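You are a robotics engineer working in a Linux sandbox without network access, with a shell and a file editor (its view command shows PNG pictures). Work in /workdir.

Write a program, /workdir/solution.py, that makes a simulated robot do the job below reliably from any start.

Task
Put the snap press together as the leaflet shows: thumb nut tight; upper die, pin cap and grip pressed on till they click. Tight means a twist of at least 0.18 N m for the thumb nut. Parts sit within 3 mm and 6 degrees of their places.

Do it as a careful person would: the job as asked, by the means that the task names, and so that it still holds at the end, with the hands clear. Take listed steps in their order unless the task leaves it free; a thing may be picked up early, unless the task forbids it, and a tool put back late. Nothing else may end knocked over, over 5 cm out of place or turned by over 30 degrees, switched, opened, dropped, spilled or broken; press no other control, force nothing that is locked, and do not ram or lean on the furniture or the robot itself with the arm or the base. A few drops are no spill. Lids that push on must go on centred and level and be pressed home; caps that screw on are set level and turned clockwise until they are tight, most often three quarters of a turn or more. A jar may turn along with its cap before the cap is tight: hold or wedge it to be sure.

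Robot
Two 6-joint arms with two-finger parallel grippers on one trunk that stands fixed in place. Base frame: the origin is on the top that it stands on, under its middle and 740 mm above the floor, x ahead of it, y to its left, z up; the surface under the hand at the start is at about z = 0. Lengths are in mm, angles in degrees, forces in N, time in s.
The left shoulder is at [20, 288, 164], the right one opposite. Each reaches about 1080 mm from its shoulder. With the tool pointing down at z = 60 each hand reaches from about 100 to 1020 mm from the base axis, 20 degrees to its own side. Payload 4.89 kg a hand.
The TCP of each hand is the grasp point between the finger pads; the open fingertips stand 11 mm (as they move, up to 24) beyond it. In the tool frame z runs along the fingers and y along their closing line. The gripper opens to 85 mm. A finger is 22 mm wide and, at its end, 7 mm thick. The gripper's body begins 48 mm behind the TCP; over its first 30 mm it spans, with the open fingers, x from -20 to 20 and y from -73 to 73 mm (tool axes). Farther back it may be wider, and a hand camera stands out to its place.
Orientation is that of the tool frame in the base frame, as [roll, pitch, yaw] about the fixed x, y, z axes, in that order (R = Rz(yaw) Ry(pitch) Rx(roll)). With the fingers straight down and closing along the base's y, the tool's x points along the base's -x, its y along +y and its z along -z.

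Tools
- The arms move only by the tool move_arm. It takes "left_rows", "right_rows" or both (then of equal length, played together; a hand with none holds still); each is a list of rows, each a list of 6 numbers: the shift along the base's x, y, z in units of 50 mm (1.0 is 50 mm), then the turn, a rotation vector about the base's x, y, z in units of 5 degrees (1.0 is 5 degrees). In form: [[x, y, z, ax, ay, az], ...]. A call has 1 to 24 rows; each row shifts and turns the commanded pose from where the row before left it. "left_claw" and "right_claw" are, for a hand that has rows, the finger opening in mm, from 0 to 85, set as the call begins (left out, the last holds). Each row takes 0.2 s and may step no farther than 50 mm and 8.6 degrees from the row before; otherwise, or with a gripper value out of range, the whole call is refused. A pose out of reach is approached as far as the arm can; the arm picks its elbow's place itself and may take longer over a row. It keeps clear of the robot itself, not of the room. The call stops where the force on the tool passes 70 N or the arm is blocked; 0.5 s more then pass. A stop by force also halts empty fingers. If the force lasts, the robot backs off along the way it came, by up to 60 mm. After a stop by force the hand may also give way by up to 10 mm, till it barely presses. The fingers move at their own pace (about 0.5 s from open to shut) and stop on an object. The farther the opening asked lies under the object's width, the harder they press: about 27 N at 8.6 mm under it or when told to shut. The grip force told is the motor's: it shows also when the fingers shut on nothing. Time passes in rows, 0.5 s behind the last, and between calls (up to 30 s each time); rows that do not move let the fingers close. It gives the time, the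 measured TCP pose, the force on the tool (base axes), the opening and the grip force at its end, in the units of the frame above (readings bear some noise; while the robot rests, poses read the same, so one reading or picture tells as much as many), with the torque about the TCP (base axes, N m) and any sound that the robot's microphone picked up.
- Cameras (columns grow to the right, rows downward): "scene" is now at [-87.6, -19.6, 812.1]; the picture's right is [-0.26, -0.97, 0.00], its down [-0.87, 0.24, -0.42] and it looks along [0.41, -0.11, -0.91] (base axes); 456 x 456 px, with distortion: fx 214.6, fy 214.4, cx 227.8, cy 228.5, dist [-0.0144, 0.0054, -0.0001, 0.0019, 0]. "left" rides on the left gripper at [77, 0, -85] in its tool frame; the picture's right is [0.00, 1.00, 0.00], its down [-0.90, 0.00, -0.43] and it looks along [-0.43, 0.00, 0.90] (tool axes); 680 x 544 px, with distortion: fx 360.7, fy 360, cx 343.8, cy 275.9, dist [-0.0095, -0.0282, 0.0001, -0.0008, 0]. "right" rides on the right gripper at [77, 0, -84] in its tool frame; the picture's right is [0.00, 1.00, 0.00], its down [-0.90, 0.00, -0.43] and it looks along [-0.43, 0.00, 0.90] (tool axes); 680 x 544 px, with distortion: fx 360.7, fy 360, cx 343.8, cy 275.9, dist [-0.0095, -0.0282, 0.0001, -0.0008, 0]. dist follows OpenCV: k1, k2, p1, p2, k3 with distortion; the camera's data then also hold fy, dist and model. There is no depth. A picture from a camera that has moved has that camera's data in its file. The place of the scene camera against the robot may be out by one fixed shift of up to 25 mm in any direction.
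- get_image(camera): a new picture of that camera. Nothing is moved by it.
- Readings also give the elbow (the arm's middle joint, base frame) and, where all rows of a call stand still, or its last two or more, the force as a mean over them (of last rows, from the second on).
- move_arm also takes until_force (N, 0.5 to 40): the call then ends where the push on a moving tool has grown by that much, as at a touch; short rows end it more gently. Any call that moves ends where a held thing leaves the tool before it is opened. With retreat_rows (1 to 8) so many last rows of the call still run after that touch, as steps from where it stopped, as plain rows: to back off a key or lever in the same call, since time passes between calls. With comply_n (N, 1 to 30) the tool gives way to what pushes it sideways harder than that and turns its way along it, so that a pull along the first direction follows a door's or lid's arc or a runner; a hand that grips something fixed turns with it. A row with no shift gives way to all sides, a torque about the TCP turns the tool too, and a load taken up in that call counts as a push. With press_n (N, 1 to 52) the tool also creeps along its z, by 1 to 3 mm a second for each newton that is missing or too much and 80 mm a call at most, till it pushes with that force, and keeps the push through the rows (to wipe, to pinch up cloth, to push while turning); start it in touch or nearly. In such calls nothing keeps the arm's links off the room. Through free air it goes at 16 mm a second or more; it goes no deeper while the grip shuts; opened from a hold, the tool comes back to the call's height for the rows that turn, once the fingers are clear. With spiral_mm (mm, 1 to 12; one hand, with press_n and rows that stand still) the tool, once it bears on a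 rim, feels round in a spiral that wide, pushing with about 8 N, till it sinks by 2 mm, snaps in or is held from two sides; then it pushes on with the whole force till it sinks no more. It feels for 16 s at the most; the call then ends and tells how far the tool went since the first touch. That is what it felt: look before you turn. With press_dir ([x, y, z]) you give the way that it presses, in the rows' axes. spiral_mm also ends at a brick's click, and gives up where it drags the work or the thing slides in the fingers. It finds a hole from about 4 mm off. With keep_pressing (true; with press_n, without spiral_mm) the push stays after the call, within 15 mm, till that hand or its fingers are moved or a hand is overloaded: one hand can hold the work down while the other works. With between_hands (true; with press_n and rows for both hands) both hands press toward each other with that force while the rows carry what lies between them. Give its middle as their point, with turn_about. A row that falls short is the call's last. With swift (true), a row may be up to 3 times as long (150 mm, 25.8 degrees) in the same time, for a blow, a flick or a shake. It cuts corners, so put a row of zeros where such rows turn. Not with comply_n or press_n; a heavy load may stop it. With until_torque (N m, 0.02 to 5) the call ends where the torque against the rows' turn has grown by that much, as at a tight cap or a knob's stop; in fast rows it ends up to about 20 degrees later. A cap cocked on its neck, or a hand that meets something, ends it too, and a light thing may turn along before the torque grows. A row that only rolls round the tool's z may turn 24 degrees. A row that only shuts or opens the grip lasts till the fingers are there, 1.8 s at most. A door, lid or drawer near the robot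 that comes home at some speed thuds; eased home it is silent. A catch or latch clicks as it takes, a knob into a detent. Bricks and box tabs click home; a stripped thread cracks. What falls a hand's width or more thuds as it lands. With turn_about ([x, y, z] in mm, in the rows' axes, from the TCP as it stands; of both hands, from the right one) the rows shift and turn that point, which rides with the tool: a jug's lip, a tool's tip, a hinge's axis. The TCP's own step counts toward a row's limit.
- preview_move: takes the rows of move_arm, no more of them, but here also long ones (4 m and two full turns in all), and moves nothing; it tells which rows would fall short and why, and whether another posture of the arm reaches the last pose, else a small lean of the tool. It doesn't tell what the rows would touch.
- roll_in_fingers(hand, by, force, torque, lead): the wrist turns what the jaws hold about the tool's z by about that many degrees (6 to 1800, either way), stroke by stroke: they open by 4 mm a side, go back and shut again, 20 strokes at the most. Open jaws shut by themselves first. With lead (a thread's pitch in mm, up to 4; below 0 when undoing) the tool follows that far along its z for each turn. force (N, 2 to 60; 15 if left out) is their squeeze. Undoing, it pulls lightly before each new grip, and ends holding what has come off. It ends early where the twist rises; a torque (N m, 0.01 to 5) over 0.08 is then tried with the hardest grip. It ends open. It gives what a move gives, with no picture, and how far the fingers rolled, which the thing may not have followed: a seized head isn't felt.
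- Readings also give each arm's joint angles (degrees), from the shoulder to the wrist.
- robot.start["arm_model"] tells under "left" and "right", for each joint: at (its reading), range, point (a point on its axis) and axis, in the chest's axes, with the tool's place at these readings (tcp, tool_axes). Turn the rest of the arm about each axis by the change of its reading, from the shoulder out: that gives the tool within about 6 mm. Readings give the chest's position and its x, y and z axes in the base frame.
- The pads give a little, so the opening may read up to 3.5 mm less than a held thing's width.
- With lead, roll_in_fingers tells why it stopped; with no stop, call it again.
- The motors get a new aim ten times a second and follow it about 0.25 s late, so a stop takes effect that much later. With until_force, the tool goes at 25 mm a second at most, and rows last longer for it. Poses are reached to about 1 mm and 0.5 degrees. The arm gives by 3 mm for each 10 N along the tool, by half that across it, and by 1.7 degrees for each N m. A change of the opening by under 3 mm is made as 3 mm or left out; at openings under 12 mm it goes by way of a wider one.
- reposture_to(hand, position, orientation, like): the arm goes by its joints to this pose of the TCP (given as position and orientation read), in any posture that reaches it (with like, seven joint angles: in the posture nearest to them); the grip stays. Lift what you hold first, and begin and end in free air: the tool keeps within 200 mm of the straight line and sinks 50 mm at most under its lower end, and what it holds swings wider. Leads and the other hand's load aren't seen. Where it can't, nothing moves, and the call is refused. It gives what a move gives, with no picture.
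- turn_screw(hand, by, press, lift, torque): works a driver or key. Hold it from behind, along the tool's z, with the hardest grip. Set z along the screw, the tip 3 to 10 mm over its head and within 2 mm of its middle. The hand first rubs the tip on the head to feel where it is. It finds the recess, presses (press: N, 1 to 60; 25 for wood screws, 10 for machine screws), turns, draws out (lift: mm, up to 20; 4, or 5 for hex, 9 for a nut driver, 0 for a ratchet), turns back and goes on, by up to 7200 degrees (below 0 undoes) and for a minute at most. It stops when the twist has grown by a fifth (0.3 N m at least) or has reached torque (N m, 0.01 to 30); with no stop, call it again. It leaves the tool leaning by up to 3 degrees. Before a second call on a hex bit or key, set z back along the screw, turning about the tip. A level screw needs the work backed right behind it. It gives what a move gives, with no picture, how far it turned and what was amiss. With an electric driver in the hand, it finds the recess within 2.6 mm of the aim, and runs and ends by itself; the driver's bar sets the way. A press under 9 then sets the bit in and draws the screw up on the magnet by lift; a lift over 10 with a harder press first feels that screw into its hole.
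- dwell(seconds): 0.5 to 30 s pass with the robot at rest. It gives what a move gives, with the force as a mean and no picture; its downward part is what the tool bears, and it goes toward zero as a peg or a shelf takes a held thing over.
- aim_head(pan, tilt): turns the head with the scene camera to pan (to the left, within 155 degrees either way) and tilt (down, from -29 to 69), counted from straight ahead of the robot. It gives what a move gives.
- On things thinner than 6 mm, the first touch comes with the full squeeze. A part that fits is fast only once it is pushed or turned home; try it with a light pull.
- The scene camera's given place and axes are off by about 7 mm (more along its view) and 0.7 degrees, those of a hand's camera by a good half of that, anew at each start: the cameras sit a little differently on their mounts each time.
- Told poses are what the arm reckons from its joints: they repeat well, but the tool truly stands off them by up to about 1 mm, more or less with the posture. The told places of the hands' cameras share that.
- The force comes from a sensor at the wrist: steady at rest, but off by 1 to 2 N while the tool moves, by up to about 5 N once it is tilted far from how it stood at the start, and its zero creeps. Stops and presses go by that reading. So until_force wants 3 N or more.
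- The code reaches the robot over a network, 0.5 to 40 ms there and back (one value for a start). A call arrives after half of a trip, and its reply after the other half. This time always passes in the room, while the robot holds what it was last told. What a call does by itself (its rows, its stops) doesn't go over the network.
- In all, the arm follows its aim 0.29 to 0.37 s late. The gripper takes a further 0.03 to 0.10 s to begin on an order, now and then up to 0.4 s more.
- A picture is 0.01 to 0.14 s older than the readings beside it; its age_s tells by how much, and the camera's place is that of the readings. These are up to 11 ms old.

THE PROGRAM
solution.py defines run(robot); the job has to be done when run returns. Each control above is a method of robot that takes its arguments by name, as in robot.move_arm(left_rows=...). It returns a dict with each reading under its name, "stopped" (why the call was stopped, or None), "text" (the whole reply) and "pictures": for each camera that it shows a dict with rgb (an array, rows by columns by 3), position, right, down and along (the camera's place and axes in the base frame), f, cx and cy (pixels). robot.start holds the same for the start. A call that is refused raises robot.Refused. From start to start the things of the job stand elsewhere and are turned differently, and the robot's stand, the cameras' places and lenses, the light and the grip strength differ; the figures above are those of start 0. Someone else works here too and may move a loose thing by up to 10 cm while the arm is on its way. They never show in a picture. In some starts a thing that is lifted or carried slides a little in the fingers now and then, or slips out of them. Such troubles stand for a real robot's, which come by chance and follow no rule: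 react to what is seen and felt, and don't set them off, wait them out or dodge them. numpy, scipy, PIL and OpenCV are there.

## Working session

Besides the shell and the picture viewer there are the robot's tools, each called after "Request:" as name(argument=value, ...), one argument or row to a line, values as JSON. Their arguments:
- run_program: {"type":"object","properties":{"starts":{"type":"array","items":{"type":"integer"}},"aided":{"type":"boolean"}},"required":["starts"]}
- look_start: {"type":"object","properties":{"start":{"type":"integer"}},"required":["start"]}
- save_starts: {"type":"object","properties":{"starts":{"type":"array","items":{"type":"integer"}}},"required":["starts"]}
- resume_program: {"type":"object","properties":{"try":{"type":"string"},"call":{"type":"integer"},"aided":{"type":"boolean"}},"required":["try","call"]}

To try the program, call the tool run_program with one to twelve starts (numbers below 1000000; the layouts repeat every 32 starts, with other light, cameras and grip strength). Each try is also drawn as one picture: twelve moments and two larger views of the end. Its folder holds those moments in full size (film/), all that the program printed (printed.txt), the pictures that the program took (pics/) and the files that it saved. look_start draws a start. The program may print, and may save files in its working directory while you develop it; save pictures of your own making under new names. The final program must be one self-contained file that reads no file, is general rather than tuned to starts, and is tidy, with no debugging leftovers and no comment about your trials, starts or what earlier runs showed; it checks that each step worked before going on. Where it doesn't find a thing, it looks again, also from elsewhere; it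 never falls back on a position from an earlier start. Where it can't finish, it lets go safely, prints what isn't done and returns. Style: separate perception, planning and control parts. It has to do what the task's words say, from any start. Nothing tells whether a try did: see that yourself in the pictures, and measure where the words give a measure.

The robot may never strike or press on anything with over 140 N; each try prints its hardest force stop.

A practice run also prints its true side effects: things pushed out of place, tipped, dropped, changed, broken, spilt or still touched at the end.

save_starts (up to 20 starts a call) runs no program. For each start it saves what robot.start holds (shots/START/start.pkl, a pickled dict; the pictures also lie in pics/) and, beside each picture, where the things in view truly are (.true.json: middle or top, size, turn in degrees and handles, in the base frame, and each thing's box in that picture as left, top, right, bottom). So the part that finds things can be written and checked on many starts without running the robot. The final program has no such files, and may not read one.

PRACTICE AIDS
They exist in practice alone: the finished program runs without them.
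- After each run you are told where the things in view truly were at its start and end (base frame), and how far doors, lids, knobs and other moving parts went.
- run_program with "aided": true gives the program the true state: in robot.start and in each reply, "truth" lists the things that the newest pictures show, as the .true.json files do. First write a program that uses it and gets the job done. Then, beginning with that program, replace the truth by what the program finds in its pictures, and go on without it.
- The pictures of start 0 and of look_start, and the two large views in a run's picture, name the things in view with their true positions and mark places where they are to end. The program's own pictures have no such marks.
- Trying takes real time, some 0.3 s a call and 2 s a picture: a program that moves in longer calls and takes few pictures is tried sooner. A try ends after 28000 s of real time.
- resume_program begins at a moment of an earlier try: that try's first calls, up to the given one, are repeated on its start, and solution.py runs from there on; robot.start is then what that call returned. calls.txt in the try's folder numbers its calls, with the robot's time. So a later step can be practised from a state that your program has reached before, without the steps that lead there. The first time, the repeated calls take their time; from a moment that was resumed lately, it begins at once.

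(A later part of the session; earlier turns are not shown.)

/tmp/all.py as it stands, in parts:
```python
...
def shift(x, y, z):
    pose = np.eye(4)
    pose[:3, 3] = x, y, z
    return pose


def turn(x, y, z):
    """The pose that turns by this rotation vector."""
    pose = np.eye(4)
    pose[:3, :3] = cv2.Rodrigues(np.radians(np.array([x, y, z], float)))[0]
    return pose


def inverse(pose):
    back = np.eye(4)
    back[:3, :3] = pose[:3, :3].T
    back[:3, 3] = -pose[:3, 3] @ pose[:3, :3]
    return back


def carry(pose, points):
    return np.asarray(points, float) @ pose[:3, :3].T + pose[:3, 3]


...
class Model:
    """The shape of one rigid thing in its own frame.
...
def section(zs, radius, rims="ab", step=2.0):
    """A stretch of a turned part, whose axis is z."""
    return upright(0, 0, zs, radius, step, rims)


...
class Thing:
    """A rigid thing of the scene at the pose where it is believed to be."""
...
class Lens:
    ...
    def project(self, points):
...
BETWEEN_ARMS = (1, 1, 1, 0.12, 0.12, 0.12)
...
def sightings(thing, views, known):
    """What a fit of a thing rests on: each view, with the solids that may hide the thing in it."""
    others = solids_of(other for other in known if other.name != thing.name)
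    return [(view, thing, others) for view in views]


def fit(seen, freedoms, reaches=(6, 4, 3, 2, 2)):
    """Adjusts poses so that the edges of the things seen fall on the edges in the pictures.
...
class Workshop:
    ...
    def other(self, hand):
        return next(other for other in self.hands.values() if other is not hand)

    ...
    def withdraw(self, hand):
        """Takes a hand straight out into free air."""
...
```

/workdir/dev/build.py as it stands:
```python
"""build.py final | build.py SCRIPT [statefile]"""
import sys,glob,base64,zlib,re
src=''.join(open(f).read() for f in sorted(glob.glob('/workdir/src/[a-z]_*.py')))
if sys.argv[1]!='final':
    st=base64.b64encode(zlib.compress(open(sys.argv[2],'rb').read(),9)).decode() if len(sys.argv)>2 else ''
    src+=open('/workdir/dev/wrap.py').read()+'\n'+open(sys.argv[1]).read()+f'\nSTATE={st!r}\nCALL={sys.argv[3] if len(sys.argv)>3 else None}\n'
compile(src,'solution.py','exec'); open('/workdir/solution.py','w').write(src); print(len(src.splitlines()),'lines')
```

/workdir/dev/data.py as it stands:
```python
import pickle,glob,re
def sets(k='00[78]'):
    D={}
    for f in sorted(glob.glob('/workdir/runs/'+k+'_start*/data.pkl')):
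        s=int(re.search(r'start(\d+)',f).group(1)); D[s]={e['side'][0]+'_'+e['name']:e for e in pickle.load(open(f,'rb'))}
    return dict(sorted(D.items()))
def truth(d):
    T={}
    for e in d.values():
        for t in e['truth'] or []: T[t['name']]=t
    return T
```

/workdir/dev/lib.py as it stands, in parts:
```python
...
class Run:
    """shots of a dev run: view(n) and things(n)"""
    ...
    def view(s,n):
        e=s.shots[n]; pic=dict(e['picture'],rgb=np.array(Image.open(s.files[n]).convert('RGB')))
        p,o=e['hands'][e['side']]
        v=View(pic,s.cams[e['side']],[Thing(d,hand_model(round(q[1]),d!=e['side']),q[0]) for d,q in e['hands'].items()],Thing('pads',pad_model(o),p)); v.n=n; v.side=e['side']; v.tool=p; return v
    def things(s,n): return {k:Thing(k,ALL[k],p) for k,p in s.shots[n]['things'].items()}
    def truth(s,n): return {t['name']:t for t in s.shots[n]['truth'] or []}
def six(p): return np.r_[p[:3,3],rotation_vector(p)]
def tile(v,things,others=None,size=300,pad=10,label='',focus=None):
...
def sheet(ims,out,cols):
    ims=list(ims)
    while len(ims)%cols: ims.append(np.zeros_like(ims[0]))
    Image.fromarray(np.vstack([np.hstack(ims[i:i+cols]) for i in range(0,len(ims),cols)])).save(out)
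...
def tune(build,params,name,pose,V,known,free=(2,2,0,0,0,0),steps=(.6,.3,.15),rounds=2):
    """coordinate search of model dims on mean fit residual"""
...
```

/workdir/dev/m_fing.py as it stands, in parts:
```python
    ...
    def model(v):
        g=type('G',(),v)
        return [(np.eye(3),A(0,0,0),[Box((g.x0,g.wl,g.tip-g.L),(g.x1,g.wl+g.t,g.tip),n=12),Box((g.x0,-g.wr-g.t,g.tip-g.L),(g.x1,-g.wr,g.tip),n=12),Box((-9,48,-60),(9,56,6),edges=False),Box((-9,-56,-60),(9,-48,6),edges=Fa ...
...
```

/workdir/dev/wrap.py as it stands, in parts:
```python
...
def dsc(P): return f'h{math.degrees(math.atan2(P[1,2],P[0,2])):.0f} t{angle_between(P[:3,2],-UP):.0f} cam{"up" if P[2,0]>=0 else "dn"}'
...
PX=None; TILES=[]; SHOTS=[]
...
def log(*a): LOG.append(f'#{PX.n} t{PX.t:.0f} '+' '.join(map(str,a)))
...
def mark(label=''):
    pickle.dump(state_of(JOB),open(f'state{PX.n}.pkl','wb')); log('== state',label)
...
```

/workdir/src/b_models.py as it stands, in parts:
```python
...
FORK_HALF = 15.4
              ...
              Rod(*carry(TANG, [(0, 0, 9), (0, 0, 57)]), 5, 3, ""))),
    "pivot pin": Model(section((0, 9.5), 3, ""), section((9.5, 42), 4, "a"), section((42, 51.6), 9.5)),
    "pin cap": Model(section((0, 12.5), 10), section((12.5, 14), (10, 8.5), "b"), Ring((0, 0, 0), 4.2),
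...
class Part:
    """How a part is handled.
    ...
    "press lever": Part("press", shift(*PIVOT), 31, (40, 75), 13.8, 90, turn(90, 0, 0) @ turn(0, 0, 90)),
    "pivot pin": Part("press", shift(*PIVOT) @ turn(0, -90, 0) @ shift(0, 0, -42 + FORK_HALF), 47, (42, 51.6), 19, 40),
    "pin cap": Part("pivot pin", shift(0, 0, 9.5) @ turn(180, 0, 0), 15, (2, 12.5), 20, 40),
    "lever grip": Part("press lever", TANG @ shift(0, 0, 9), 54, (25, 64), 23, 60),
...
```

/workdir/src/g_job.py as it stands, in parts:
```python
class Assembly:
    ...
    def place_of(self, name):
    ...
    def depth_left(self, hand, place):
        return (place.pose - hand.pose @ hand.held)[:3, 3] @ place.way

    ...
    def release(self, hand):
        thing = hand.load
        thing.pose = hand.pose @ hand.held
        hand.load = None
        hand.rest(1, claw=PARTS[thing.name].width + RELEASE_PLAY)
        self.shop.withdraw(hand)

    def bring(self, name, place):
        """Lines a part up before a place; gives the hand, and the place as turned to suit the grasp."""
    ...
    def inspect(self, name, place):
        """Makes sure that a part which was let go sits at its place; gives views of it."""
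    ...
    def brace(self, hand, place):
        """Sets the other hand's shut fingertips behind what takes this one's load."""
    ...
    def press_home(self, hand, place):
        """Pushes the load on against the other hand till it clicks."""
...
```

```bash
cd /workdir; cut -c1-330 runs/035_start5/log.txt
```

```text
#552 t1038   press [0.44, 0.7, 0.63] [330.69  30.45   0.07  -0.02  -0.    -0.07] [330.0, 30.0, 98.0]
#552 t1038   gauge 0.66 h45 t0 camdn views 3 d[-0.53 -0.48 -0.01] r[-0.42 -0.13 -0.24] slack [0. 0. 0.] [-0.08 -0.07 -0.95] [ 0.47 -0.22  0.23] press lever c[329.58  16.54 211.82] ax[ 0. -0.  1.] err[  0.58  25.54 -11.18] tilt 65 | host [0. 0. 0.]
#554 t1044    [move_arm] {'until_force': 6} r:p[330.3   7.4 196.2] F[ 1.5  0.1 -2.4] T[0.05 0.16 0.03] o13.9 g44.1 stop=stopped in row 14 (right hand): ASKED 
#554 t1044   slide left -0.28 F[ 1.5  0.1 -2.4] off [ 0.12  0.43 -0.28  0.22  0.22  0.11]
#554 t1044 == state inserted
#560 t1049   inspect [0.64, 0.57, 0.67] off [ 0.13  0.4  -0.58] press lever c[330.79  15.91 180.1 ] ax[-0. -0.  1.] err[  0.79  25.91 -11.9 ] tilt 65
#560 t1049 == state lever done
#560 t1049 off [ 0.11  0.4  -0.49  0.12 -0.11  0.03]
#560 t1049 {'name': 'press lever', 'centre': [330.0, -10.0, 192.0], 'size': [69.0, 14.0, 172.0], 'yaw': -90.0, 'tilt': 65, 'foot_top_z': [124.0, 259.0]} {'name': 'ram', 'centre': [330.0, -4.0, 125.0], 'size': [25.0, 25.0, 90.0], 'yaw': 49.0, 'tilt': 180, 'foot_top_z': [80.0, 170.0]}
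#566 t1059   search 0.56 pivot pin c[ 276.1  -182.39   33.84] ax[-0. -0.  1.] err[ 1.1   0.61 -0.16] tilt 180 2s
#566 t1059   plan right to press tip r7.0 h53.5 pick h142 t60 camup 3s
#569 t1069   follow 0.53 d[ 0.5  -0.38 -0.62] pivot pin c[ 276.6  -182.77   33.21] ax[ 0. -0.  1.] err[ 1.6   0.23 -0.79] tilt 180
#572 t1072   follow 0.54 d[ 0.39  0.1  -0.23] pivot pin c[ 277.   -182.67   32.98] ax[ 0. -0.  1.] err[ 2.    0.33 -1.02] tilt 180
#577 t1078   picked pivot pin opening 19.2 cpu 0s
#577 t1078 == state picked pivot pin
#591 t1105   press [0.55, 0.68, 0.67] [331.86  31.04   0.47  -0.03   0.02  -0.23] [330.0, 30.0, 98.0]
#591 t1105   gauge 0.51 h0 t30 camdn views 3 d[-0.99  0.29  1.47] r[ 0.  -0.1 -0. ] slack [0. 0. 0.] [-1.18 -0.77 -1.01] [ 0.93  0.58 -2.11] pivot pin c[286.    61.24 180.89] ax[-1.  0. -0.] err[ 3.    1.24 -0.11] tilt 90 | host [0. 0. 0.]
#594 t1110 == state pin poised
#595 t1115    [move_arm] {'until_force': 6} r:p[290.4  60.9 195.5] F[ 0.9 -0.7 -0.9] T[-0.02  0.14 -0.01] o18.8 g43.8 stop=stopped in row 20 (right hand): ASKED 
#595 t1115   slide left 0.76 F[ 0.9 -0.7 -0.9] off [-0.76  0.11  0.09 -0.01 -0.01  0.18]
#601 t1119   inspect [0.54, 0.47, 0.57] off [-2.05  0.55 -0.49] pivot pin c[330.79  61.76 180.64] ax[-1.    0.01 -0.02] err[2.79 0.76 0.64] tilt 90
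#601 t1119 == state pin done
#601 t1119 end
```

View /workdir/runs/035_start5/tiles0.jpg

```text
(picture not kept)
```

```bash
cd /workdir; cat > /tmp/t23.py <<'E'
exec(open('/workdir/dev/lib.py').read())
R=Run('035_start5')
ims=[]
for n in (587,591,599,566,601,582):
    v=R.view(n); t=R.things(591 if n in(587,582) else n)['pivot pin']
    if n in (599,601): t=R.things(601)['pivot pin']
    uv=v.project(carry(t.pose,np.vstack(t.model.hulls))); c=(uv.min(0)+uv.max(0))/2; S=600/((uv.max(0)-uv.min(0)).max()+30)
    M=np.array([[S,0,300-S*c[0]],[0,S,300-S*c[1]]])
    ims.append(cv2.warpAffine(np.array(Image.open(R.files[n]).convert('RGB')),M,(600,600),flags=cv2.INTER_CUBIC))
sheet(ims,'/tmp/a.png',3)
print(R.truth(601)['pivot pin'],R.truth(566)['pivot pin'])
E
python3 /tmp/t23.py
```

```text
{'name': 'pivot pin', 'centre': [328.0, 61.0, 180.0], 'size': [19.0, 19.0, 52.0], 'yaw': 89.0, 'tilt': 90, 'foot_top_z': [166.0, 193.0]} {'name': 'pivot pin', 'centre': [275.0, -183.0, 34.0], 'size': [19.0, 19.0, 52.0], 'yaw': 93.0, 'tilt': 180, 'foot_top_z': [8.0, 61.0]}
```

View /tmp/a.png

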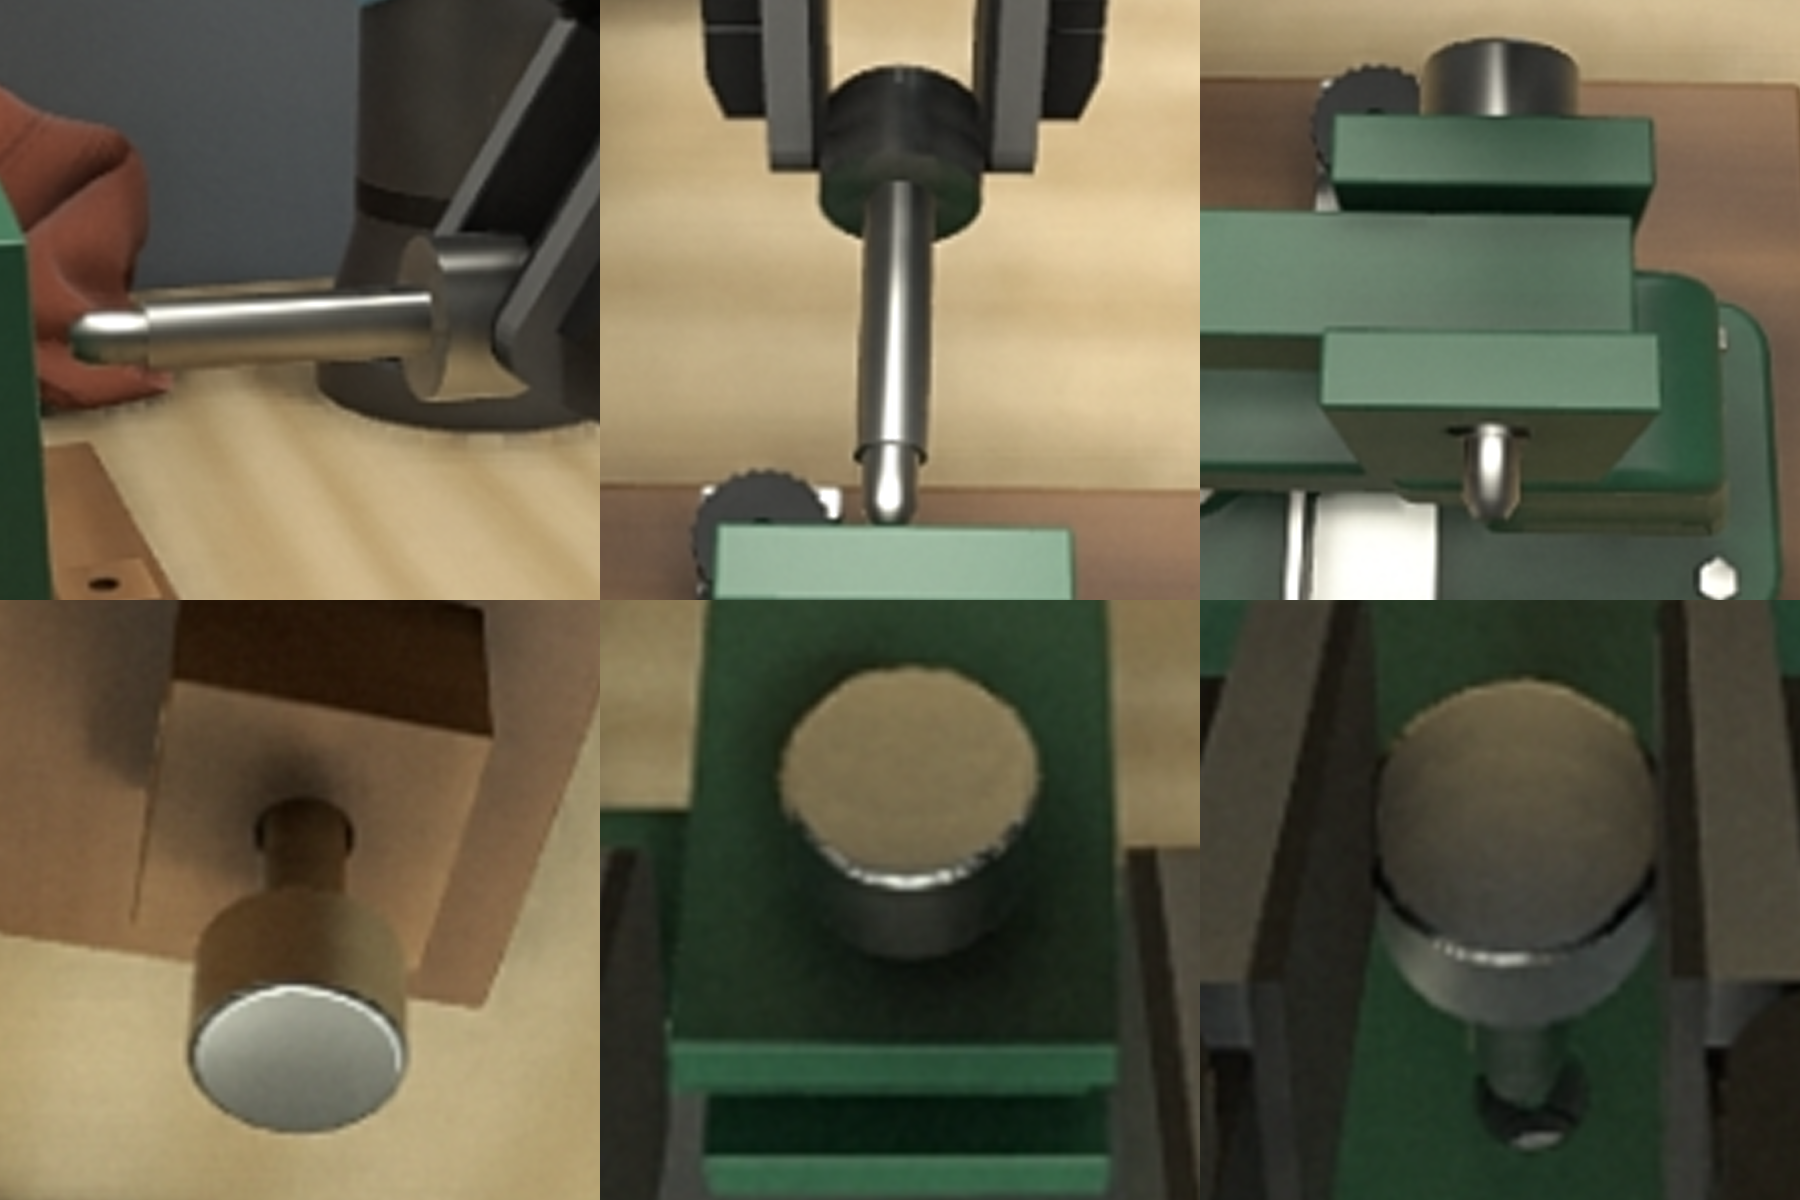

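```bash
cd /workdir; cat > /tmp/t24.py <<'E'
exec(open('/workdir/dev/lib.py').read())
R=Run('035_start5')
def build(tip,sh,top,r1,r2,r3,ch):
    return Model(section((0,2.5),(1.5,r1),""),section((2.5, tip), r1, ""), section((tip, sh), r2, "a"), section((sh, top-ch), r3,"a"),section((top-ch,top),(r3,r3-ch),"b"))
T=R.things(591); V=[R.view(n) for n in(587,591,582)]
known=list(T.values())
for v in V[:2]:
    fit(sightings(T['press'],[v],known),[(v,BETWEEN_ARMS)])
for p0 in ((9,40,52,3,3.9,9.4,.8),(9.5,41,52,3,4,9.5,.8)):
    t=tune(build,p0,'pivot pin',T['pivot pin'].pose,V,known,free=(2,2,2,2,2,0))
ims=[tile(v,[t],size=500) for v in V]
T=R.things(601); V=[R.view(n) for n in(599,601)]; known=list(T.values())
u=Thing('pivot pin',t.model,T['pivot pin'].pose)
fit(sightings(u,V,known)+sightings(T['press'],V,known),[(u,(1,1,3,1,1,0))]+[(v,BETWEEN_ARMS) for v in V])
print(six(inverse(T['press'].pose)@u.pose))
ims+=[tile(v,[u,T['press']],size=500,focus=u) for v in V]
sheet(ims,'/tmp/a.png',3)
E
python3 /tmp/t24.py
```

```text
pivot pin [ 8.25 40.   51.85  2.55  3.9   9.4   0.95] 0.357 [309.75  60.16 180.13 -32.03 -84.32  30.37]
pivot pin [ 8.15 40.25 51.55  2.55  3.85  9.5   0.5 ] 0.347 [309.73  60.09 180.37 -32.29 -85.05  30.22]
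[ 23.91  30.37 179.84 -31.86 -86.27  30.8 ]
```

View /tmp/a.png

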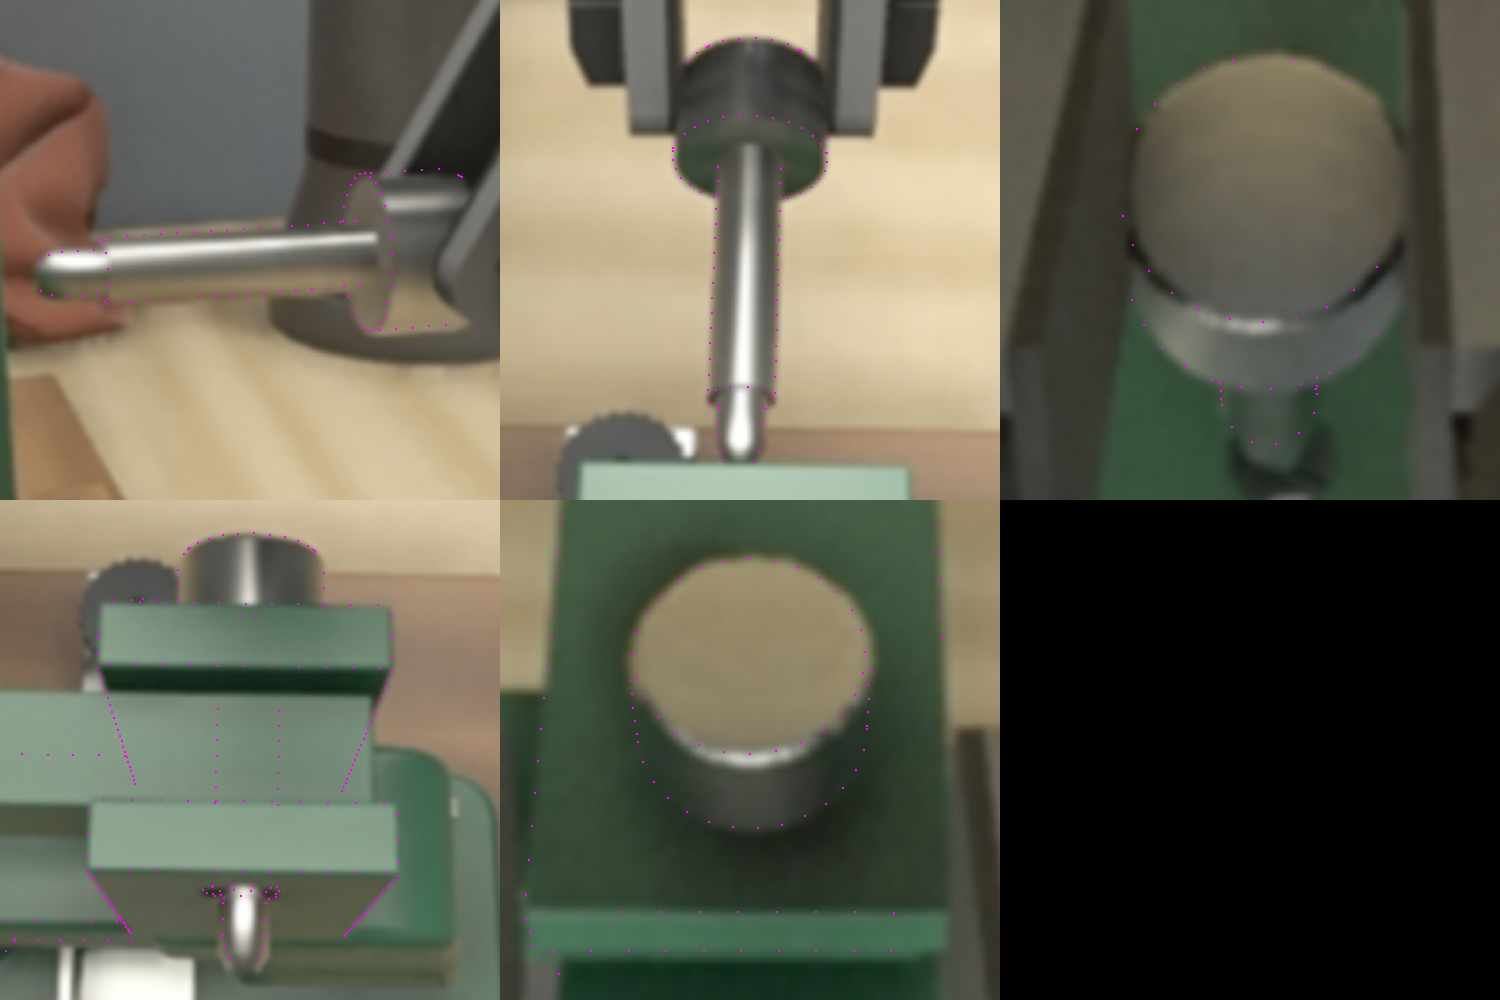

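```bash
cd /workdir; python3 - <<'E'
p='src/b_models.py'; s=open(p).read()
s=s.replace('''    "pivot pin": Model(section((0, 9.5), 3, ""), section((9.5, 42), 4, "a"), section((42, 51.6), 9.5)),''',
'''    "pivot pin": Model(section((0, 2.5), (1.5, 2.6), ""), section((2.5, 8.2), 2.6, ""), section((8.2, 40), 3.9, "a"),
                       section((40, 51), 9.45, "a"), section((51, 51.9), (9.45, 8.6), "b")),''')
s=s.replace('''shift(0, 0, -42 + FORK_HALF), 47, (42, 51.6), 19, 40),''','''shift(0, 0, FORK_HALF - 40), 45, (40, 51.5), 19, 40),''')
s=s.replace('''Part("pivot pin", shift(0, 0, 9.5) @ turn(180, 0, 0), 15,''','''Part("pivot pin", shift(0, 0, 8.2) @ turn(180, 0, 0), 13,''')
open(p,'w').write(s)
E
cat > dev/s/s12.py <<'E'
def script(job,shop):
    for name in ('pin cap','lever grip'):
        h,pl=job.bring(name,job.place_of(name)); mark('poised'); job.brace(h,pl); mark('braced '+dsc(shop.other(h).pose))
        PX.verbose=1
        job.press_home(h,pl); log('left',job.depth_left(h,pl)); job.release(h); shop.withdraw(shop.other(h)); PX.verbose=0
        job.inspect(name,pl); shop.mounted.append(name); mark(name+' done'); log(PX.truth[name])
E
python3 dev/build.py dev/s/s12.py runs/035_start5/state601.pkl
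```

```text
2230 lines
```

Request:
resume_program(
  try="035_start5",
  call=601,
  aided=true,
)

```text
start 5: the program ran to its end; ended at 1139 s after 9 calls; force stops 0; side effects: none; picture: runs/036_start5/film.png
truly, at the start (base frame, mm): lower die middle [388.0, 224.0, 31.0], turned 93.0 degrees; edge guide middle [357.0, -256.0, 29.0], turned 2.0 degrees; guide bushing middle [257.0, 258.0, 27.0], turned 147.0 degrees; return spring middle [301.0, 205.0, 21.0], turned 13.0 degrees; ram middle [383.0, 314.0, 53.0], turned 93.0 degrees; press lever middle [431.0, -233.0, 40.0], turned -88.0 degrees; pivot pin middle [275.0, -183.0, 34.0], turned 92.0 degrees; thumb nut middle [216.0, 399.0, 8.0], turned 38.0 degrees; upper die middle [268.0, 218.0, 16.0], turned 93.0 degrees; pin cap middle [313.0, -258.0, 15.0], turned 156.0 degrees; lever grip middle [316.0, -399.0, 12.0], turned 115.0 degrees; press leaflet middle [585.0, -240.0, 133.0], turned -90.0 degrees; small neck band middle [500.0, 347.0, 2.0], its own corners [[465.0, 268.0, 1.0], [531.0, 267.0, 1.0], [534.0, 268.0, 2.0], [468.0, 268.0, 3.0]], 56% lying open; lever board middle [357.0, -251.0, 15.0], turned -88.0 degrees; press frame middle [330.0, 30.0, 98.0], turned -90.0 degrees; small parts board middle [325.0, 266.0, 15.0], turned -87.0 degrees
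truly, at the end (base frame, mm): lower die middle [330.0, -5.0, 44.0], turned 50.0 degrees; edge guide middle [325.0, 36.0, 41.0], turned -90.0 degrees; guide bushing middle [330.0, -4.0, 121.0], turned 111.0 degrees; return spring middle [330.0, -4.0, 147.0], turned -17.0 degrees; ram middle [330.0, -4.0, 125.0], turned 49.0 degrees; press lever middle [330.0, -10.0, 192.0], turned -90.0 degrees; pivot pin middle [328.0, 61.0, 180.0], turned 89.0 degrees; thumb nut middle [260.0, 35.0, 42.0], turned -142.0 degrees; upper die middle [330.0, -4.0, 78.0], turned 142.0 degrees; pin cap middle [381.0, -247.0, 15.0], turned 157.0 degrees; lever grip middle [316.0, -399.0, 12.0], turned 115.0 degrees; lever board middle [358.0, -249.0, 15.0], turned -87.0 degrees; press frame middle [330.0, 30.0, 98.0], turned -90.0 degrees; press leaflet middle [585.0, -240.0, 133.0], turned -90.0 degrees; orange shorts middle [275.0, -495.0, 42.0], its own corners (two of the hem, then the upper outer ends) [[227.0, -467.0, 1.0], [261.0, -551.0, 1.0], [313.0, -519.0, 4.0], [312.0, -470.0, 1.0]], the middle of its top edge [349.0, -475.0, 2.0], 19% lying open; small parts board middle [326.0, 266.0, 15.0], turned -87.0 degrees
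Trouble('the pin cap has been moved')
```

```bash
cd /workdir; cut -c1-330 runs/036_start5/log.txt
```

```text
#607 t1130   search 0.76 pin cap c[ 316.63 -257.26   14.9 ] ax[-0. -0.  1.] err[ 1.63 -0.26 -0.1 ] tilt 0 2s
#607 t1130   plan right to pivot pin tip r7.2 h10.0 pick h-170 t40 camup 5s
#610 t1139   follow 0.03 d[ 0.05 -0.08 -0.44] pin cap c[ 316.68 -257.34   14.46] ax[ 0. -0.  1.] err[-64.32 -10.34  -0.54] tilt 0
#610 t1139 Traceback (most recent call last):
  File "solution.py", line 2218, in run
    try: script(JOB,JOB.shop)
         ~~~~~~^^^^^^^^^^^^^^
  File "solution.py", line 2224, in script
    h,pl=job.bring(name,job.place_of(name)); mark('poised'); job.brace(h,pl); mark('braced '+dsc(shop.other(h).pose))
         ~~~~~~~~~^^^^^^^^^^^^^^^^^^^^^^^^^
  File "solution.py", line 1981, in bring
    hand = self.fetch(name, place)
  File "solution.py", line 1902, in fetch
    self.pick(shop.hands[side], thing, grasp, views)
    ~~~~~~~~~^^^^^^^^^^^^^^^^^^^^^^^^^^^^^^^^^^^^^^^
  File "solution.py", line 2159, in g
    t0=time.process_time(); r=f(self,*a,**k)
                              ~^^^^^^^^^^^^^
  File "solution.py", line 1860, in pick
    raise Trouble(f"the {thing.name} has been moved")
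<run_path>.Trouble: the pin cap has been moved

#610 t1139 end
```

View /workdir/runs/036_start5/tiles0.jpg

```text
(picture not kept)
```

```bash
cd /workdir; sed -i 's/h,pl=job.bring(name,job.place_of(name))/h,pl=retry(job.bring,name,job.place_of(name))/' dev/s/s12.py; python3 dev/build.py dev/s/s12.py runs/035_start5/state601.pkl
```

```text
2230 lines
```

Request:
resume_program(
  try="035_start5",
  call=601,
  aided=true,
)

```text
start 5: the program ran to its end; ended at 1336 s after 118 calls; force stops 0; side effects: none; picture: runs/037_start5/film.png
truly, at the start (base frame, mm): lower die middle [388.0, 224.0, 31.0], turned 93.0 degrees; edge guide middle [357.0, -256.0, 29.0], turned 2.0 degrees; guide bushing middle [257.0, 258.0, 27.0], turned 147.0 degrees; return spring middle [301.0, 205.0, 21.0], turned 13.0 degrees; ram middle [383.0, 314.0, 53.0], turned 93.0 degrees; press lever middle [431.0, -233.0, 40.0], turned -88.0 degrees; pivot pin middle [275.0, -183.0, 34.0], turned 92.0 degrees; thumb nut middle [216.0, 399.0, 8.0], turned 38.0 degrees; upper die middle [268.0, 218.0, 16.0], turned 93.0 degrees; pin cap middle [313.0, -258.0, 15.0], turned 156.0 degrees; lever grip middle [316.0, -399.0, 12.0], turned 115.0 degrees; press leaflet middle [585.0, -240.0, 133.0], turned -90.0 degrees; small neck band middle [500.0, 347.0, 2.0], its own corners [[465.0, 268.0, 1.0], [531.0, 267.0, 1.0], [534.0, 268.0, 2.0], [468.0, 268.0, 3.0]], 56% lying open; lever board middle [357.0, -251.0, 15.0], turned -88.0 degrees; press frame middle [330.0, 30.0, 98.0], turned -90.0 degrees; small parts board middle [325.0, 266.0, 15.0], turned -87.0 degrees
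truly, at the end (base frame, mm): lower die middle [330.0, -5.0, 44.0], turned 50.0 degrees; edge guide middle [325.0, 36.0, 41.0], turned -90.0 degrees; guide bushing middle [330.0, -4.0, 121.0], turned 111.0 degrees; return spring middle [330.0, -4.0, 147.0], turned -17.0 degrees; ram middle [330.0, -4.0, 125.0], turned 49.0 degrees; press lever middle [329.0, -8.0, 192.0], turned -91.0 degrees; pivot pin middle [328.0, 61.0, 180.0], turned 88.0 degrees; thumb nut middle [260.0, 35.0, 42.0], turned -142.0 degrees; upper die middle [330.0, -4.0, 78.0], turned 142.0 degrees; pin cap middle [353.0, 61.0, 180.0], turned -90.0 degrees; lever grip middle [328.0, -84.0, 199.0], turned -159.0 degrees; press frame middle [330.0, 30.0, 98.0], turned -90.0 degrees; small parts board middle [326.0, 266.0, 15.0], turned -87.0 degrees; lever board middle [358.0, -249.0, 15.0], turned -87.0 degrees; small neck band middle [500.0, 347.0, 2.0], its own corners [[465.0, 268.0, 1.0], [531.0, 267.0, 1.0], [534.0, 268.0, 2.0], [468.0, 268.0, 3.0]], 56% lying open; press leaflet middle [585.0, -240.0, 133.0], turned -90.0 degrees
```

```bash
cd /workdir; cut -c1-330 runs/037_start5/log.txt
```

```text
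#607 t1130   search 0.76 pin cap c[ 316.58 -257.37   14.88] ax[ 0. -0.  1.] err[ 1.58 -0.37 -0.12] tilt 0 1s
#607 t1130   plan right to pivot pin tip r7.2 h10.0 pick h-170 t40 camup 4s
#610 t1138   follow 0.05 d[ 0.04 -0.06 -0.42] pin cap c[ 316.63 -257.43   14.46] ax[ 0. -0.  1.] err[-64.37 -10.43  -0.54] tilt 0
#610 t1138 TROUBLE the pin cap has been moved
#618 t1146   search 0.10 pin cap c[ 316.63 -257.43   14.46] ax[ 0. -0.  1.] err[-64.37 -10.43  -0.54] tilt 0 0s
#618 t1146   search 0.68 pin cap c[ 382.07 -246.53   14.71] ax[ 0. -0.  1.] err[ 1.07  0.47 -0.29] tilt 0 2s
#624 t1155   search 0.74 pin cap c[ 381.59 -247.58   15.43] ax[-0. -0.  1.] err[ 0.59 -0.58  0.43] tilt 0 2s
#624 t1155   plan right to pivot pin tip r7.2 h10.0 pick h-130 t40 camup 5s
#627 t1167   follow 0.43 d[ 0.23  0.89 -0.85] pin cap c[ 381.82 -246.7    14.57] ax[0. 0. 1.] err[ 0.82  0.3  -0.43] tilt 0
#631 t1171   follow 0.51 d[ 0.02 -0.04 -0.28] pin cap c[ 381.84 -246.74   14.29] ax[ 0. -0.  1.] err[ 0.84  0.26 -0.71] tilt 0
#637 t1179   picked pin cap opening 19.9 cpu 0s
#637 t1179 == state picked pin cap
#649 t1203   press [0.58, 0.57, 0.58] [331.    29.52   0.38   0.02  -0.03   0.13] [330.0, 30.0, 98.0]
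#649 t1203   gauge 0.66 h-172 t49 camdn views 3 d[ 1.65  0.24 -0.31] r[-0.03  0.77 -0.07] slack [0. 0. 0.] [0.02 0.41 0.95] [ 1.02 -1.48 -0.46] pin cap c[369.55  60.9  180.76] ax[ 1.   -0.01  0.03] err[ 0.55 -0.1   0.76] tilt 89 | host [ 24.78  30.4  180.14]
#652 t1208 == state poised
#658 t1223    [move_arm] {'until_force': 3} l:p[276.3  60.4 178.4] F[-0.7  2.5 -0.7] T[-0.03 -0.07 -0.56] o0.0 g35.8 stop=stopped in row 6 (left hand): ASKED 
#658 t1223 == state braced h-11 t75 camdn
#659 t1225    [move_arm] {'until_force': 6} r:p[374.2  61.3 189.5] F[5.5 0.3 0.5] T[ 0.05 -0.14  0.06] o19.9 g43.9 stop= 
#659 t1225   slide left -0.47 F[5.5 0.3 0.5] off [-0.46 -0.18 -0.17 -0.27 -0.23 -0.19]
#660 t1226    [move_arm] {} l:p[275.2  60.7 178.7] F[-9.   2.4 -1.2] T[-0.03 -0.11 -0.53] o0.0 g34.4 r:p[374.3  61.1 189.2] F[9.2 0.2 0.4] T[ 0.03 -0.2   0.11] o19.9 g44.0 stop= 
#661 t1228    [move_arm] {} l:p[276.2  60.7 178.6] F[-12.1   1.9  -0.9] T[-0.02 -0.07 -0.56] o0.0 g33.5 r:p[374.3  61.4 190.1] F[11.6  0.7  1.5] T[ 0.02 -0.26  0.09] o19.9 g43.6 stop= {'heard': 'snap'}
#662 t1229    [move_arm] {} l:p[273.2  60.7 178.4] F[ 0.6  2.2 -1.1] T[-0.01 -0.05 -0.55] o0.0 g35.3 r:p[373.9  61.5 189.6] F[-0.4  0.7  3. ] T[ 0.05 -0.05  0.06] o19.9 g44.0 stop= 
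#662 t1229 left -0.778361437497746
#663 t1230    [move_arm] {'right_claw': 28.0} r:p[373.9  61.5 189.6] F[0.1 0.2 0.7] T[ 0.08 -0.15  0.05] o28.3 g0.0 stop= 
#664 t1231    [move_arm] {} r:p[400.   65.3 212.2] F[0.5 0.5 0.6] T[ 0.03 -0.08  0.06] o28.3 g0.0 stop= 
#665 t1233    [move_arm] {} l:p[254.3  64.5 183.5] F[ 0.6  2.  -1.4] T[ 0.01 -0.09 -0.53] o0.0 g36.0 stop= 
#669 t1234   inspect [0.47, 0.0, 0.47] off [-0.04 -0.11 -0.27] pin cap c[354.39  59.81 180.24] ax[ 1.   -0.01  0.02] err[ 1.39 -0.19  0.24] tilt 90
#669 t1234 == state pin cap done
#669 t1234 {'name': 'pin cap', 'centre': [353.0, 60.0, 180.0], 'size': [20.0, 20.0, 14.0], 'yaw': -91.0, 'tilt': 90, 'foot_top_z': [169.0, 191.0]}
#676 t1244   search 0.77 lever grip c[ 317.05 -399.37   12.26] ax[-0.92 -0.39  0.02] err[ 1.05 -0.37  0.26] tilt 89 3s
#676 t1244   plan right to press lever tip r5.7 h41.0 pick h-115 t15 camup 14s
#680 t1267   follow 0.72 d[ 0.23  0.64 -0.23] lever grip c[ 317.27 -398.73   12.03] ax[-0.92 -0.39  0.02] err[1.27 0.27 0.03] tilt 89
#684 t1272   follow 0.63 d[ 0.07  0.04 -0.05] lever grip c[ 317.35 -398.69   11.98] ax[-0.92 -0.39  0.02] err[ 1.35  0.31 -0.02] tilt 89
#687 t1276   picked lever grip opening 22.8 cpu 1s
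#687 t1276 == state picked lever grip
#699 t1306   press [0.54, 0.46, 0.63] [330.36  29.99  -0.24  -0.01   0.01  -0.61] [330.0, 30.0, 98.0]
#699 t1306   gauge 0.68 h-107 t36 camup views 3 d[ 1.23 -0.59 -0.19] r[ 0.12  0.11 -0.04] slack [0. 0. 0.] [0.24 0.17 0.29] [-0.28 -0.43 -0.03] lever grip c[ 332.24 -136.03  223.04] ax[-0.   -0.91  0.42] err[ 1.24 -0.03  0.04] tilt 65 | host [  0.37  30.6  180.22]
#700 t1308 == state poised
#704 t1316    [move_arm] {'until_force': 3} l:p[332.  100.3 175.4] F[-0.9  0.3  2.8] T[0.51 0.1  0.03] o0.0 g35.2 stop=stopped in row 7 (left hand): ASKED 
#704 t1316 == state braced h-100 t98 camup
#705 t1322    [move_arm] {'until_force': 6} r:p[332.1 -77.3 215.4] F[ 2.1 -1.2  0. ] T[ 0.07  0.19 -0.17] o22.8 g43.7 stop=stopped in row 23 (right hand): ASKED 
#705 t1322   slide left 0.16 F[ 2.1 -1.2  0. ] off [-0.43  0.08  0.53 -0.13 -0.24  0.07]
#706 t1323    [move_arm] {} l:p[332.1 100.7 175.2] F[-1.3  2.7  2.7] T[0.48 0.1  0.01] o0.0 g35.6 r:p[332.1 -77.1 215.5] F[ 2.2 -3.7  1.5] T[ 0.12  0.16 -0.16] o22.8 g43.9 stop= 
#707 t1324    [move_arm] {} l:p[332.3 100.4 176. ] F[-1.7  6.3  1.2] T[ 0.51  0.1  -0.07] o0.0 g35.4 r:p[332.1 -77.1 215.1] F[ 2.4 -7.8  4. ] T[ 0.08  0.19 -0.17] o22.8 g43.2 stop= 
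#708 t1325    [move_arm] {} l:p[332.3 100.4 176. ] F[-1.8  6.3  1.2] T[ 0.52  0.1  -0.06] o0.0 g35.0 r:p[332.  -77.1 215.1] F[ 2.  -7.6  3.8] T[ 0.03  0.15 -0.14] o22.8 g43.8 stop= 
#709 t1326    [move_arm] {} l:p[332.3 100.5 176.1] F[-1.9  6.7  1.7] T[ 0.53  0.1  -0.03] o0.0 g35.6 r:p[332.  -76.9 215. ] F[  2.4 -10.1   5.2] T[-0.04  0.18 -0.16] o22.8 g43.3 stop= 
#710 t1328    [move_arm] {} l:p[332.3 100.5 176. ] F[-2.3 10.5  2.3] T[ 0.51  0.1  -0.11] o0.0 g35.1 r:p[332.1 -76.7 215.1] F[  2.5 -13.8   6.3] T[-0.09  0.18 -0.13] o22.8 g44.1 stop= 
#711 t1329    [move_arm] {} l:p[332.4 100.5 176.4] F[-2.9 10.9 -0.8] T[ 0.56  0.09 -0.13] o0.0 g35.1 r:p[332.  -76.1 214. ] F[  2.6 -15.3   6.2] T[-0.16  0.19 -0.12] o22.8 g43.5 stop= {'heard': 'snap'}
#712 t1330    [move_arm] {} l:p[332.1 103.2 174.3] F[-0.6 -0.2  2.5] T[0.49 0.07 0.01] o0.0 g35.6 r:p[331.9 -76.1 214.2] F[ 3.4 -0.3  1.3] T[ 0.03  0.3  -0.26] o22.8 g43.5 stop= 
#712 t1330 left -1.2422106028611717
#713 t1331    [move_arm] {'right_claw': 31.0} r:p[331.9 -76.1 214.1] F[3.1 0.  0.2] T[ 0.06  0.29 -0.22] o31.6 g0.0 stop= 
#714 t1333    [move_arm] {} r:p[339.3 -53.3 246. ] F[ 2.   0.2 -1.1] T[-0.05  0.2  -0.17] o31.6 g0.1 stop= 
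#715 t1334    [move_arm] {} l:p[336.6 127.6 170.4] F[-0.5 -0.8  2.7] T[ 0.5   0.06 -0.02] o0.0 g35.4 stop= 
#719 t1336   inspect [0.74, 0.71, 0.72] off [-0.83  1.22  0.2 ] lever grip c[329.11 -84.01 199.04] ax[-0.01 -0.9   0.43] err[ 1.11 -0.01  0.04] tilt 65
#719 t1336 == state lever grip done
#719 t1336 {'name': 'lever grip', 'centre': [328.0, -84.0, 199.0], 'size': [25.0, 25.0, 72.0], 'yaw': -159.0, 'tilt': 65, 'foot_top_z': [168.0, 230.0]}
#719 t1336 end
```

View /workdir/runs/037_start5/tiles0.jpg

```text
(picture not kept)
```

View /workdir/runs/037_start5/film.png

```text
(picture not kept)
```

```bash
cd /workdir; cat dev/s/s3.py dev/s/s4.py dev/s/s5.py dev/s/s6.py dev/s/s7.py; sed -n 322,336p src/c_perception.py
```

```text
def script(job,shop):
    h=shop.hands['left']; nut=h.load; seat=job.seats('thumb nut')[0]
    PX.verbose=1
    ax=shift(*seat[:3,3])
    sw=lambda p,a: ax@turn(0,0,a)@inverse(ax)@p
    shop.park(shop.hands['right'])
    sp=Space('left',shop.obstacles(nut),38)
    p0=h.pose
    log([(a,round(sp.hand_gap(sw(p0,a))),sp.admits_arm(sw(p0,a))) for a in range(-60,150,10)])
    ok=[a for a in range(-60,150,5) if sp.hand_gap(shift(0,0,-6)@sw(p0,a))>1.5 and sp.admits_arm(sw(p0,a))]
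    lo,hi=min(ok),max(ok); log(lo,hi); at=0
    for k in range(16):
        h.rest(1,claw=37)
        p=sw(h.pose,-at); p[:2,3]=p0[:2,3]; p[:3,:3]=p0[:3,:3]
        h.play([sw(p,a) for a in spread(at,hi,8)[1:]]); h.settle(sw(p,hi),0.4)
        h.rest(1,claw=0)
        t=h.play([sw(p,a) for a in spread(hi,lo,6)[1:]],press_n=5,press_dir=[0,0,-1],until_torque=0.25); at=lo
        log('left',job.depth_left(h,seat),dsc(h.pose))
        if t: break
    mark('turned')
    h.rest(3); shop.look(h); log(PX.truth['thumb nut'])
def script(job,shop):
    h=shop.hands['right']
    shop.park(h)
    def rep(l): log(l,'off',h.pose[:3,3]-h.aim[:3,3],rotation_vector(h.pose@inverse(h.aim)))
    rep('parked')
    for k in range(3): h.rest(1); rep('rest')
    for d in [(20,0,0),(0,0,0),(0,0,0),(-20,0,0),(0,0,0),(0,20,0),(0,0,0),(0,0,-20),(0,0,0),(0,0,20),(0,0,0)]+[(.3,0,0)]*4+[(-.3,0,0)]*5+[(0,.3,0)]*3+[(0,-.3,0)]*4+[(0,0,.3)]*3+[(0,0,-.3)]*4+[(1,0,0),(-1,0,0),(0,1,0),(0,-1,0),(0,0,1),(0,0,-1)]:
        h.play([shift(*d)@h.aim]); rep(d)
    for d in [(0,0,5),(0,0,0),(0,0,-5),(5,0,0),(-5,0,0),(0,5,0),(0,-5,0),(0,0,0),(0,.3,0),(0,.3,0),(0,-.3,0)]:
        h.play([h.aim@turn(*d)]); rep(('turn',d))
    PX.verbose=2; h.rest(1)
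def script(job,shop):
    h=shop.hands['left']; nut=shop.things['thumb nut']
    h.aim=h.pose
    seat=shop.press.pose@PARTS['thumb nut'].seat
    ax=shift(*seat[:3,3])@shift(.4,-.5,0)
    sw=lambda p,a: ax@turn(0,0,a)@inverse(ax)@p
    hd=lambda: round(math.degrees(math.atan2(h.pose[1,2],h.pose[0,2])),1)
    def yaw(): h.robot.get_image(camera='left'); return PX.truth['thumb nut']['yaw'],PX.truth['press frame']['yaw']
    h.rest(1,claw=36); log(hd(),h.torque,yaw())
    h.play([sw(h.aim,a) for a in range(7,106,7)]); h.rest(2)
    for d in (-4,-8,-12,-20,-20,6,10,-20,-20):
        t0=h.torque; h.grip(); t1=h.torque; o=h.opening
        h.play([sw(h.aim,a) for a in spread(0,d,2)[1:]]); t2=h.torque; h.rest(3); t3=h.torque; f=h.force
        h.rest(1,claw=36); t4=h.torque; f=f-h.force
        r=cross(h.pose[:3,3]-seat[:3,3],f)[2]/1000
        log(d,hd(),'o',o,'Tz',[t[2] for t in(t0,t1,t2,t3,t4)],'f',f,'twist',round(t3[2]-t4[2]+r,2),yaw())
def script(job,shop):
    h=shop.hands['left']; h.aim=h.pose
    shop.things['thumb nut'].pose=job.seats('thumb nut')[0]
    shop.mounted+=['edge guide','thumb nut']
    shop.withdraw(h)
    for n in ('lower die','guide bushing','return spring','ram'):
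        retry(job.set_in,n); mark(n+' done')
        v=shop.look_at(shop.hands['left'],shop.things[n]); show(v,[shop.things[n],shop.press],n,pad=40)
        log(against(shop.things[n]),PX.truth[n])
def script(job,shop):
    h=shop.hands['left']; h.held=as_gripped('ram',h.held@shift(0,0,1.5))
    seat=job.line_up(h); mark('lined')
    seat=seat@shift(1.5,0,0)
    job.insert(h,seat); log(job.depth_left(h,seat))
    mark('ram in')
    PX.verbose=1
    for f in (10,20,35):
        h.play([h.aim]*4,press_n=f); log('depth',job.depth_left(h,seat))
    PX.verbose=0
    job.release(h); shop.things['ram'].pose=job.seats('ram')[0]; shop.mounted.append('ram'); mark('ram done')
    v=shop.look_at(shop.hands['left'],shop.things['ram'],tilts=(70,60)); show(v,[shop.things['ram'],shop.press],'ram',pad=40)
    log(PX.truth['ram'],PX.truth['return spring'])
        self.open = 1 - cv2.dilate(taken | view.covered, disc(5)).astype(np.float32)
        self.map = cv2.morphologyEx(view.likeness(colour), cv2.MORPH_CLOSE, disc(3)) * self.open

    def shows(self, points):
        pixels = self.view.project(points)
        return self.view.frames(pixels) & (sample(self.view.covered, pixels) == 0)

    def blobs(self, points, girth):
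        """How much the points lie in the middle of a patch about so thick."""
        widths = girth * self.view.focal[0] / np.linalg.norm(points - self.view.eye, axis=-1)
        sizes = np.round(np.log(widths) / 0.3)
        pixels, shown, scores = self.view.project(points), self.shows(points), np.zeros(widths.shape)
        for size in np.unique(sizes[shown]):
            inner, outer = (cv2.blur(self.map, (round(math.exp(0.3 * size) * times) | 1,) * 2) for times in (0.8, 2.2))
            scores += (shown & (sizes == size)) * sample(inner - outer, pixels)
```

```bash
cd /workdir; for r in 018 019 020; do echo == $r; grep -v '^#[0-9]* t[0-9]*    \[' runs/${r}_start5/log.txt | cut -c1-250 | tail -14; done; grep -h heard runs/*/log.txt | grep -o "'heard.*" | sort | uniq -c
```

```text
== 018
#235 t484 f1 [ 1.1 -1.   0.6] f2 [ 0.4 -4.5 -0.1] off [ 0.38 -0.88  0.  ] twist 0.01 h-70 t36 camdn
#238 t494 Traceback (most recent call last):
  File "solution.py", line 1886, in run
    try: script(JOB,JOB.shop)
         ~~~~~~^^^^^^^^^^^^^^
  File "solution.py", line 1900, in script
    t=h.play([shift(*off)@p for p in S[1:]],until_torque=0.25)
  File "solution.py", line 1398, in play
    return drive({self: poses}, {self: claw}, **options)
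  File "solution.py", line 1347, in drive
    raise Trouble(f"the {leader.side} arm {stop}")
<run_path>.Trouble: the left arm stopped in row 17 (left hand): the torque grew by the amount asked; the commanded pose is now the measured one

#238 t494 end
== 019
#252 t523 -16.0 0.09 [ 3.5 -0.4 -0.1] []
#253 t524 -17.3 0.2 [-1.   0.2  1.6] []
#254 t525 -16.9 -0.24
#255 t526 -15.8 -0.36
#256 t526 -15.0 -0.31
#257 t527 -13.9 -0.26
#258 t528 -12.5 -0.26
#259 t529 -12.1 -0.33
#260 t530 -10.6 -0.31
#261 t531 -9.7 0.09
#262 t532 -8.6 -0.28
#263 t533 -7.6 0.01
#266 t535 {'name': 'thumb nut', 'centre': [261.0, 35.0, 42.0], 'size': [28.0, 27.0, 15.0], 'yaw': -119.0, 'tilt': 0, 'foot_top_z': [35.0, 50.0]}
#266 t535 end
== 020
#224 t495 -61.5 [ 0.24 -0.03 -0.02] (-122.0, -90.0)
#231 t504 -4 39.2 o 28.1 Tz [np.float64(-0.17), np.float64(-0.2), np.float64(0.22), np.float64(-0.04), np.float64(-0.19)] f [ 0.2 -1.1 -0.1] twist 0.16 (-125.0, -90.0)
#236 t509 -8 32.0 o 28.1 Tz [np.float64(-0.19), np.float64(-0.18), np.float64(0.07), np.float64(-0.09), np.float64(-0.18)] f [-0.4  3.7  0.1] twist 0.05 (-126.0, -90.0)
#241 t515 -12 19.9 o 28.1 Tz [np.float64(-0.18), np.float64(-0.18), np.float64(0.0), np.float64(-0.1), np.float64(-0.21)] f [-0.7  4.9  0.4] twist 0.06 (-126.0, -90.0)
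#246 t521 -20 -0.7 o 26.8 Tz [np.float64(-0.21), np.float64(-0.18), np.float64(0.36), np.float64(-0.04), np.float64(-0.18)] f [-0.2 -0.3 -0.6] twist 0.14 (-140.0, -90.0)
#251 t527 -20 -20.5 o 27.1 Tz [np.float64(-0.18), np.float64(-0.07), np.float64(0.13), np.float64(-0.25), np.float64(-0.18)] f [-1.1  0.1  2.6] twist -0.07 (-141.0, -90.0)
#256 t532 6 -14.8 o 28.1 Tz [np.float64(-0.18), np.float64(-0.26), np.float64(-0.36), np.float64(-0.23), np.float64(-0.19)] f [ 1.2 -1.9 -0.1] twist -0.02 (-141.0, -90.0)
#261 t537 10 -4.7 o 28.1 Tz [np.float64(-0.19), np.float64(-0.17), np.float64(-0.34), np.float64(-0.16), np.float64(-0.24)] f [ 3.5 -0.8 -0.1] twist 0.08 (-140.0, -90.0)
#266 t543 -20 -24.5 o 27.6 Tz [np.float64(-0.24), np.float64(-0.07), np.float64(-0.03), np.float64(-0.38), np.float64(-0.19)] f [-0.6 -0.1  2.3] twist -0.19 (-141.0, -90.0)
#271 t549 -20 -44.7 o 27.6 Tz [np.float64(-0.19), np.float64(-0.1), np.float64(0.38), np.float64(0.14), np.float64(-0.08)] f [ 1.  -2.2 -0.1] twist 0.23 (-142.0, -90.0)
#271 t549 end
      4 'heard': 'snap'}
      1 'heard': 'thud'}
```

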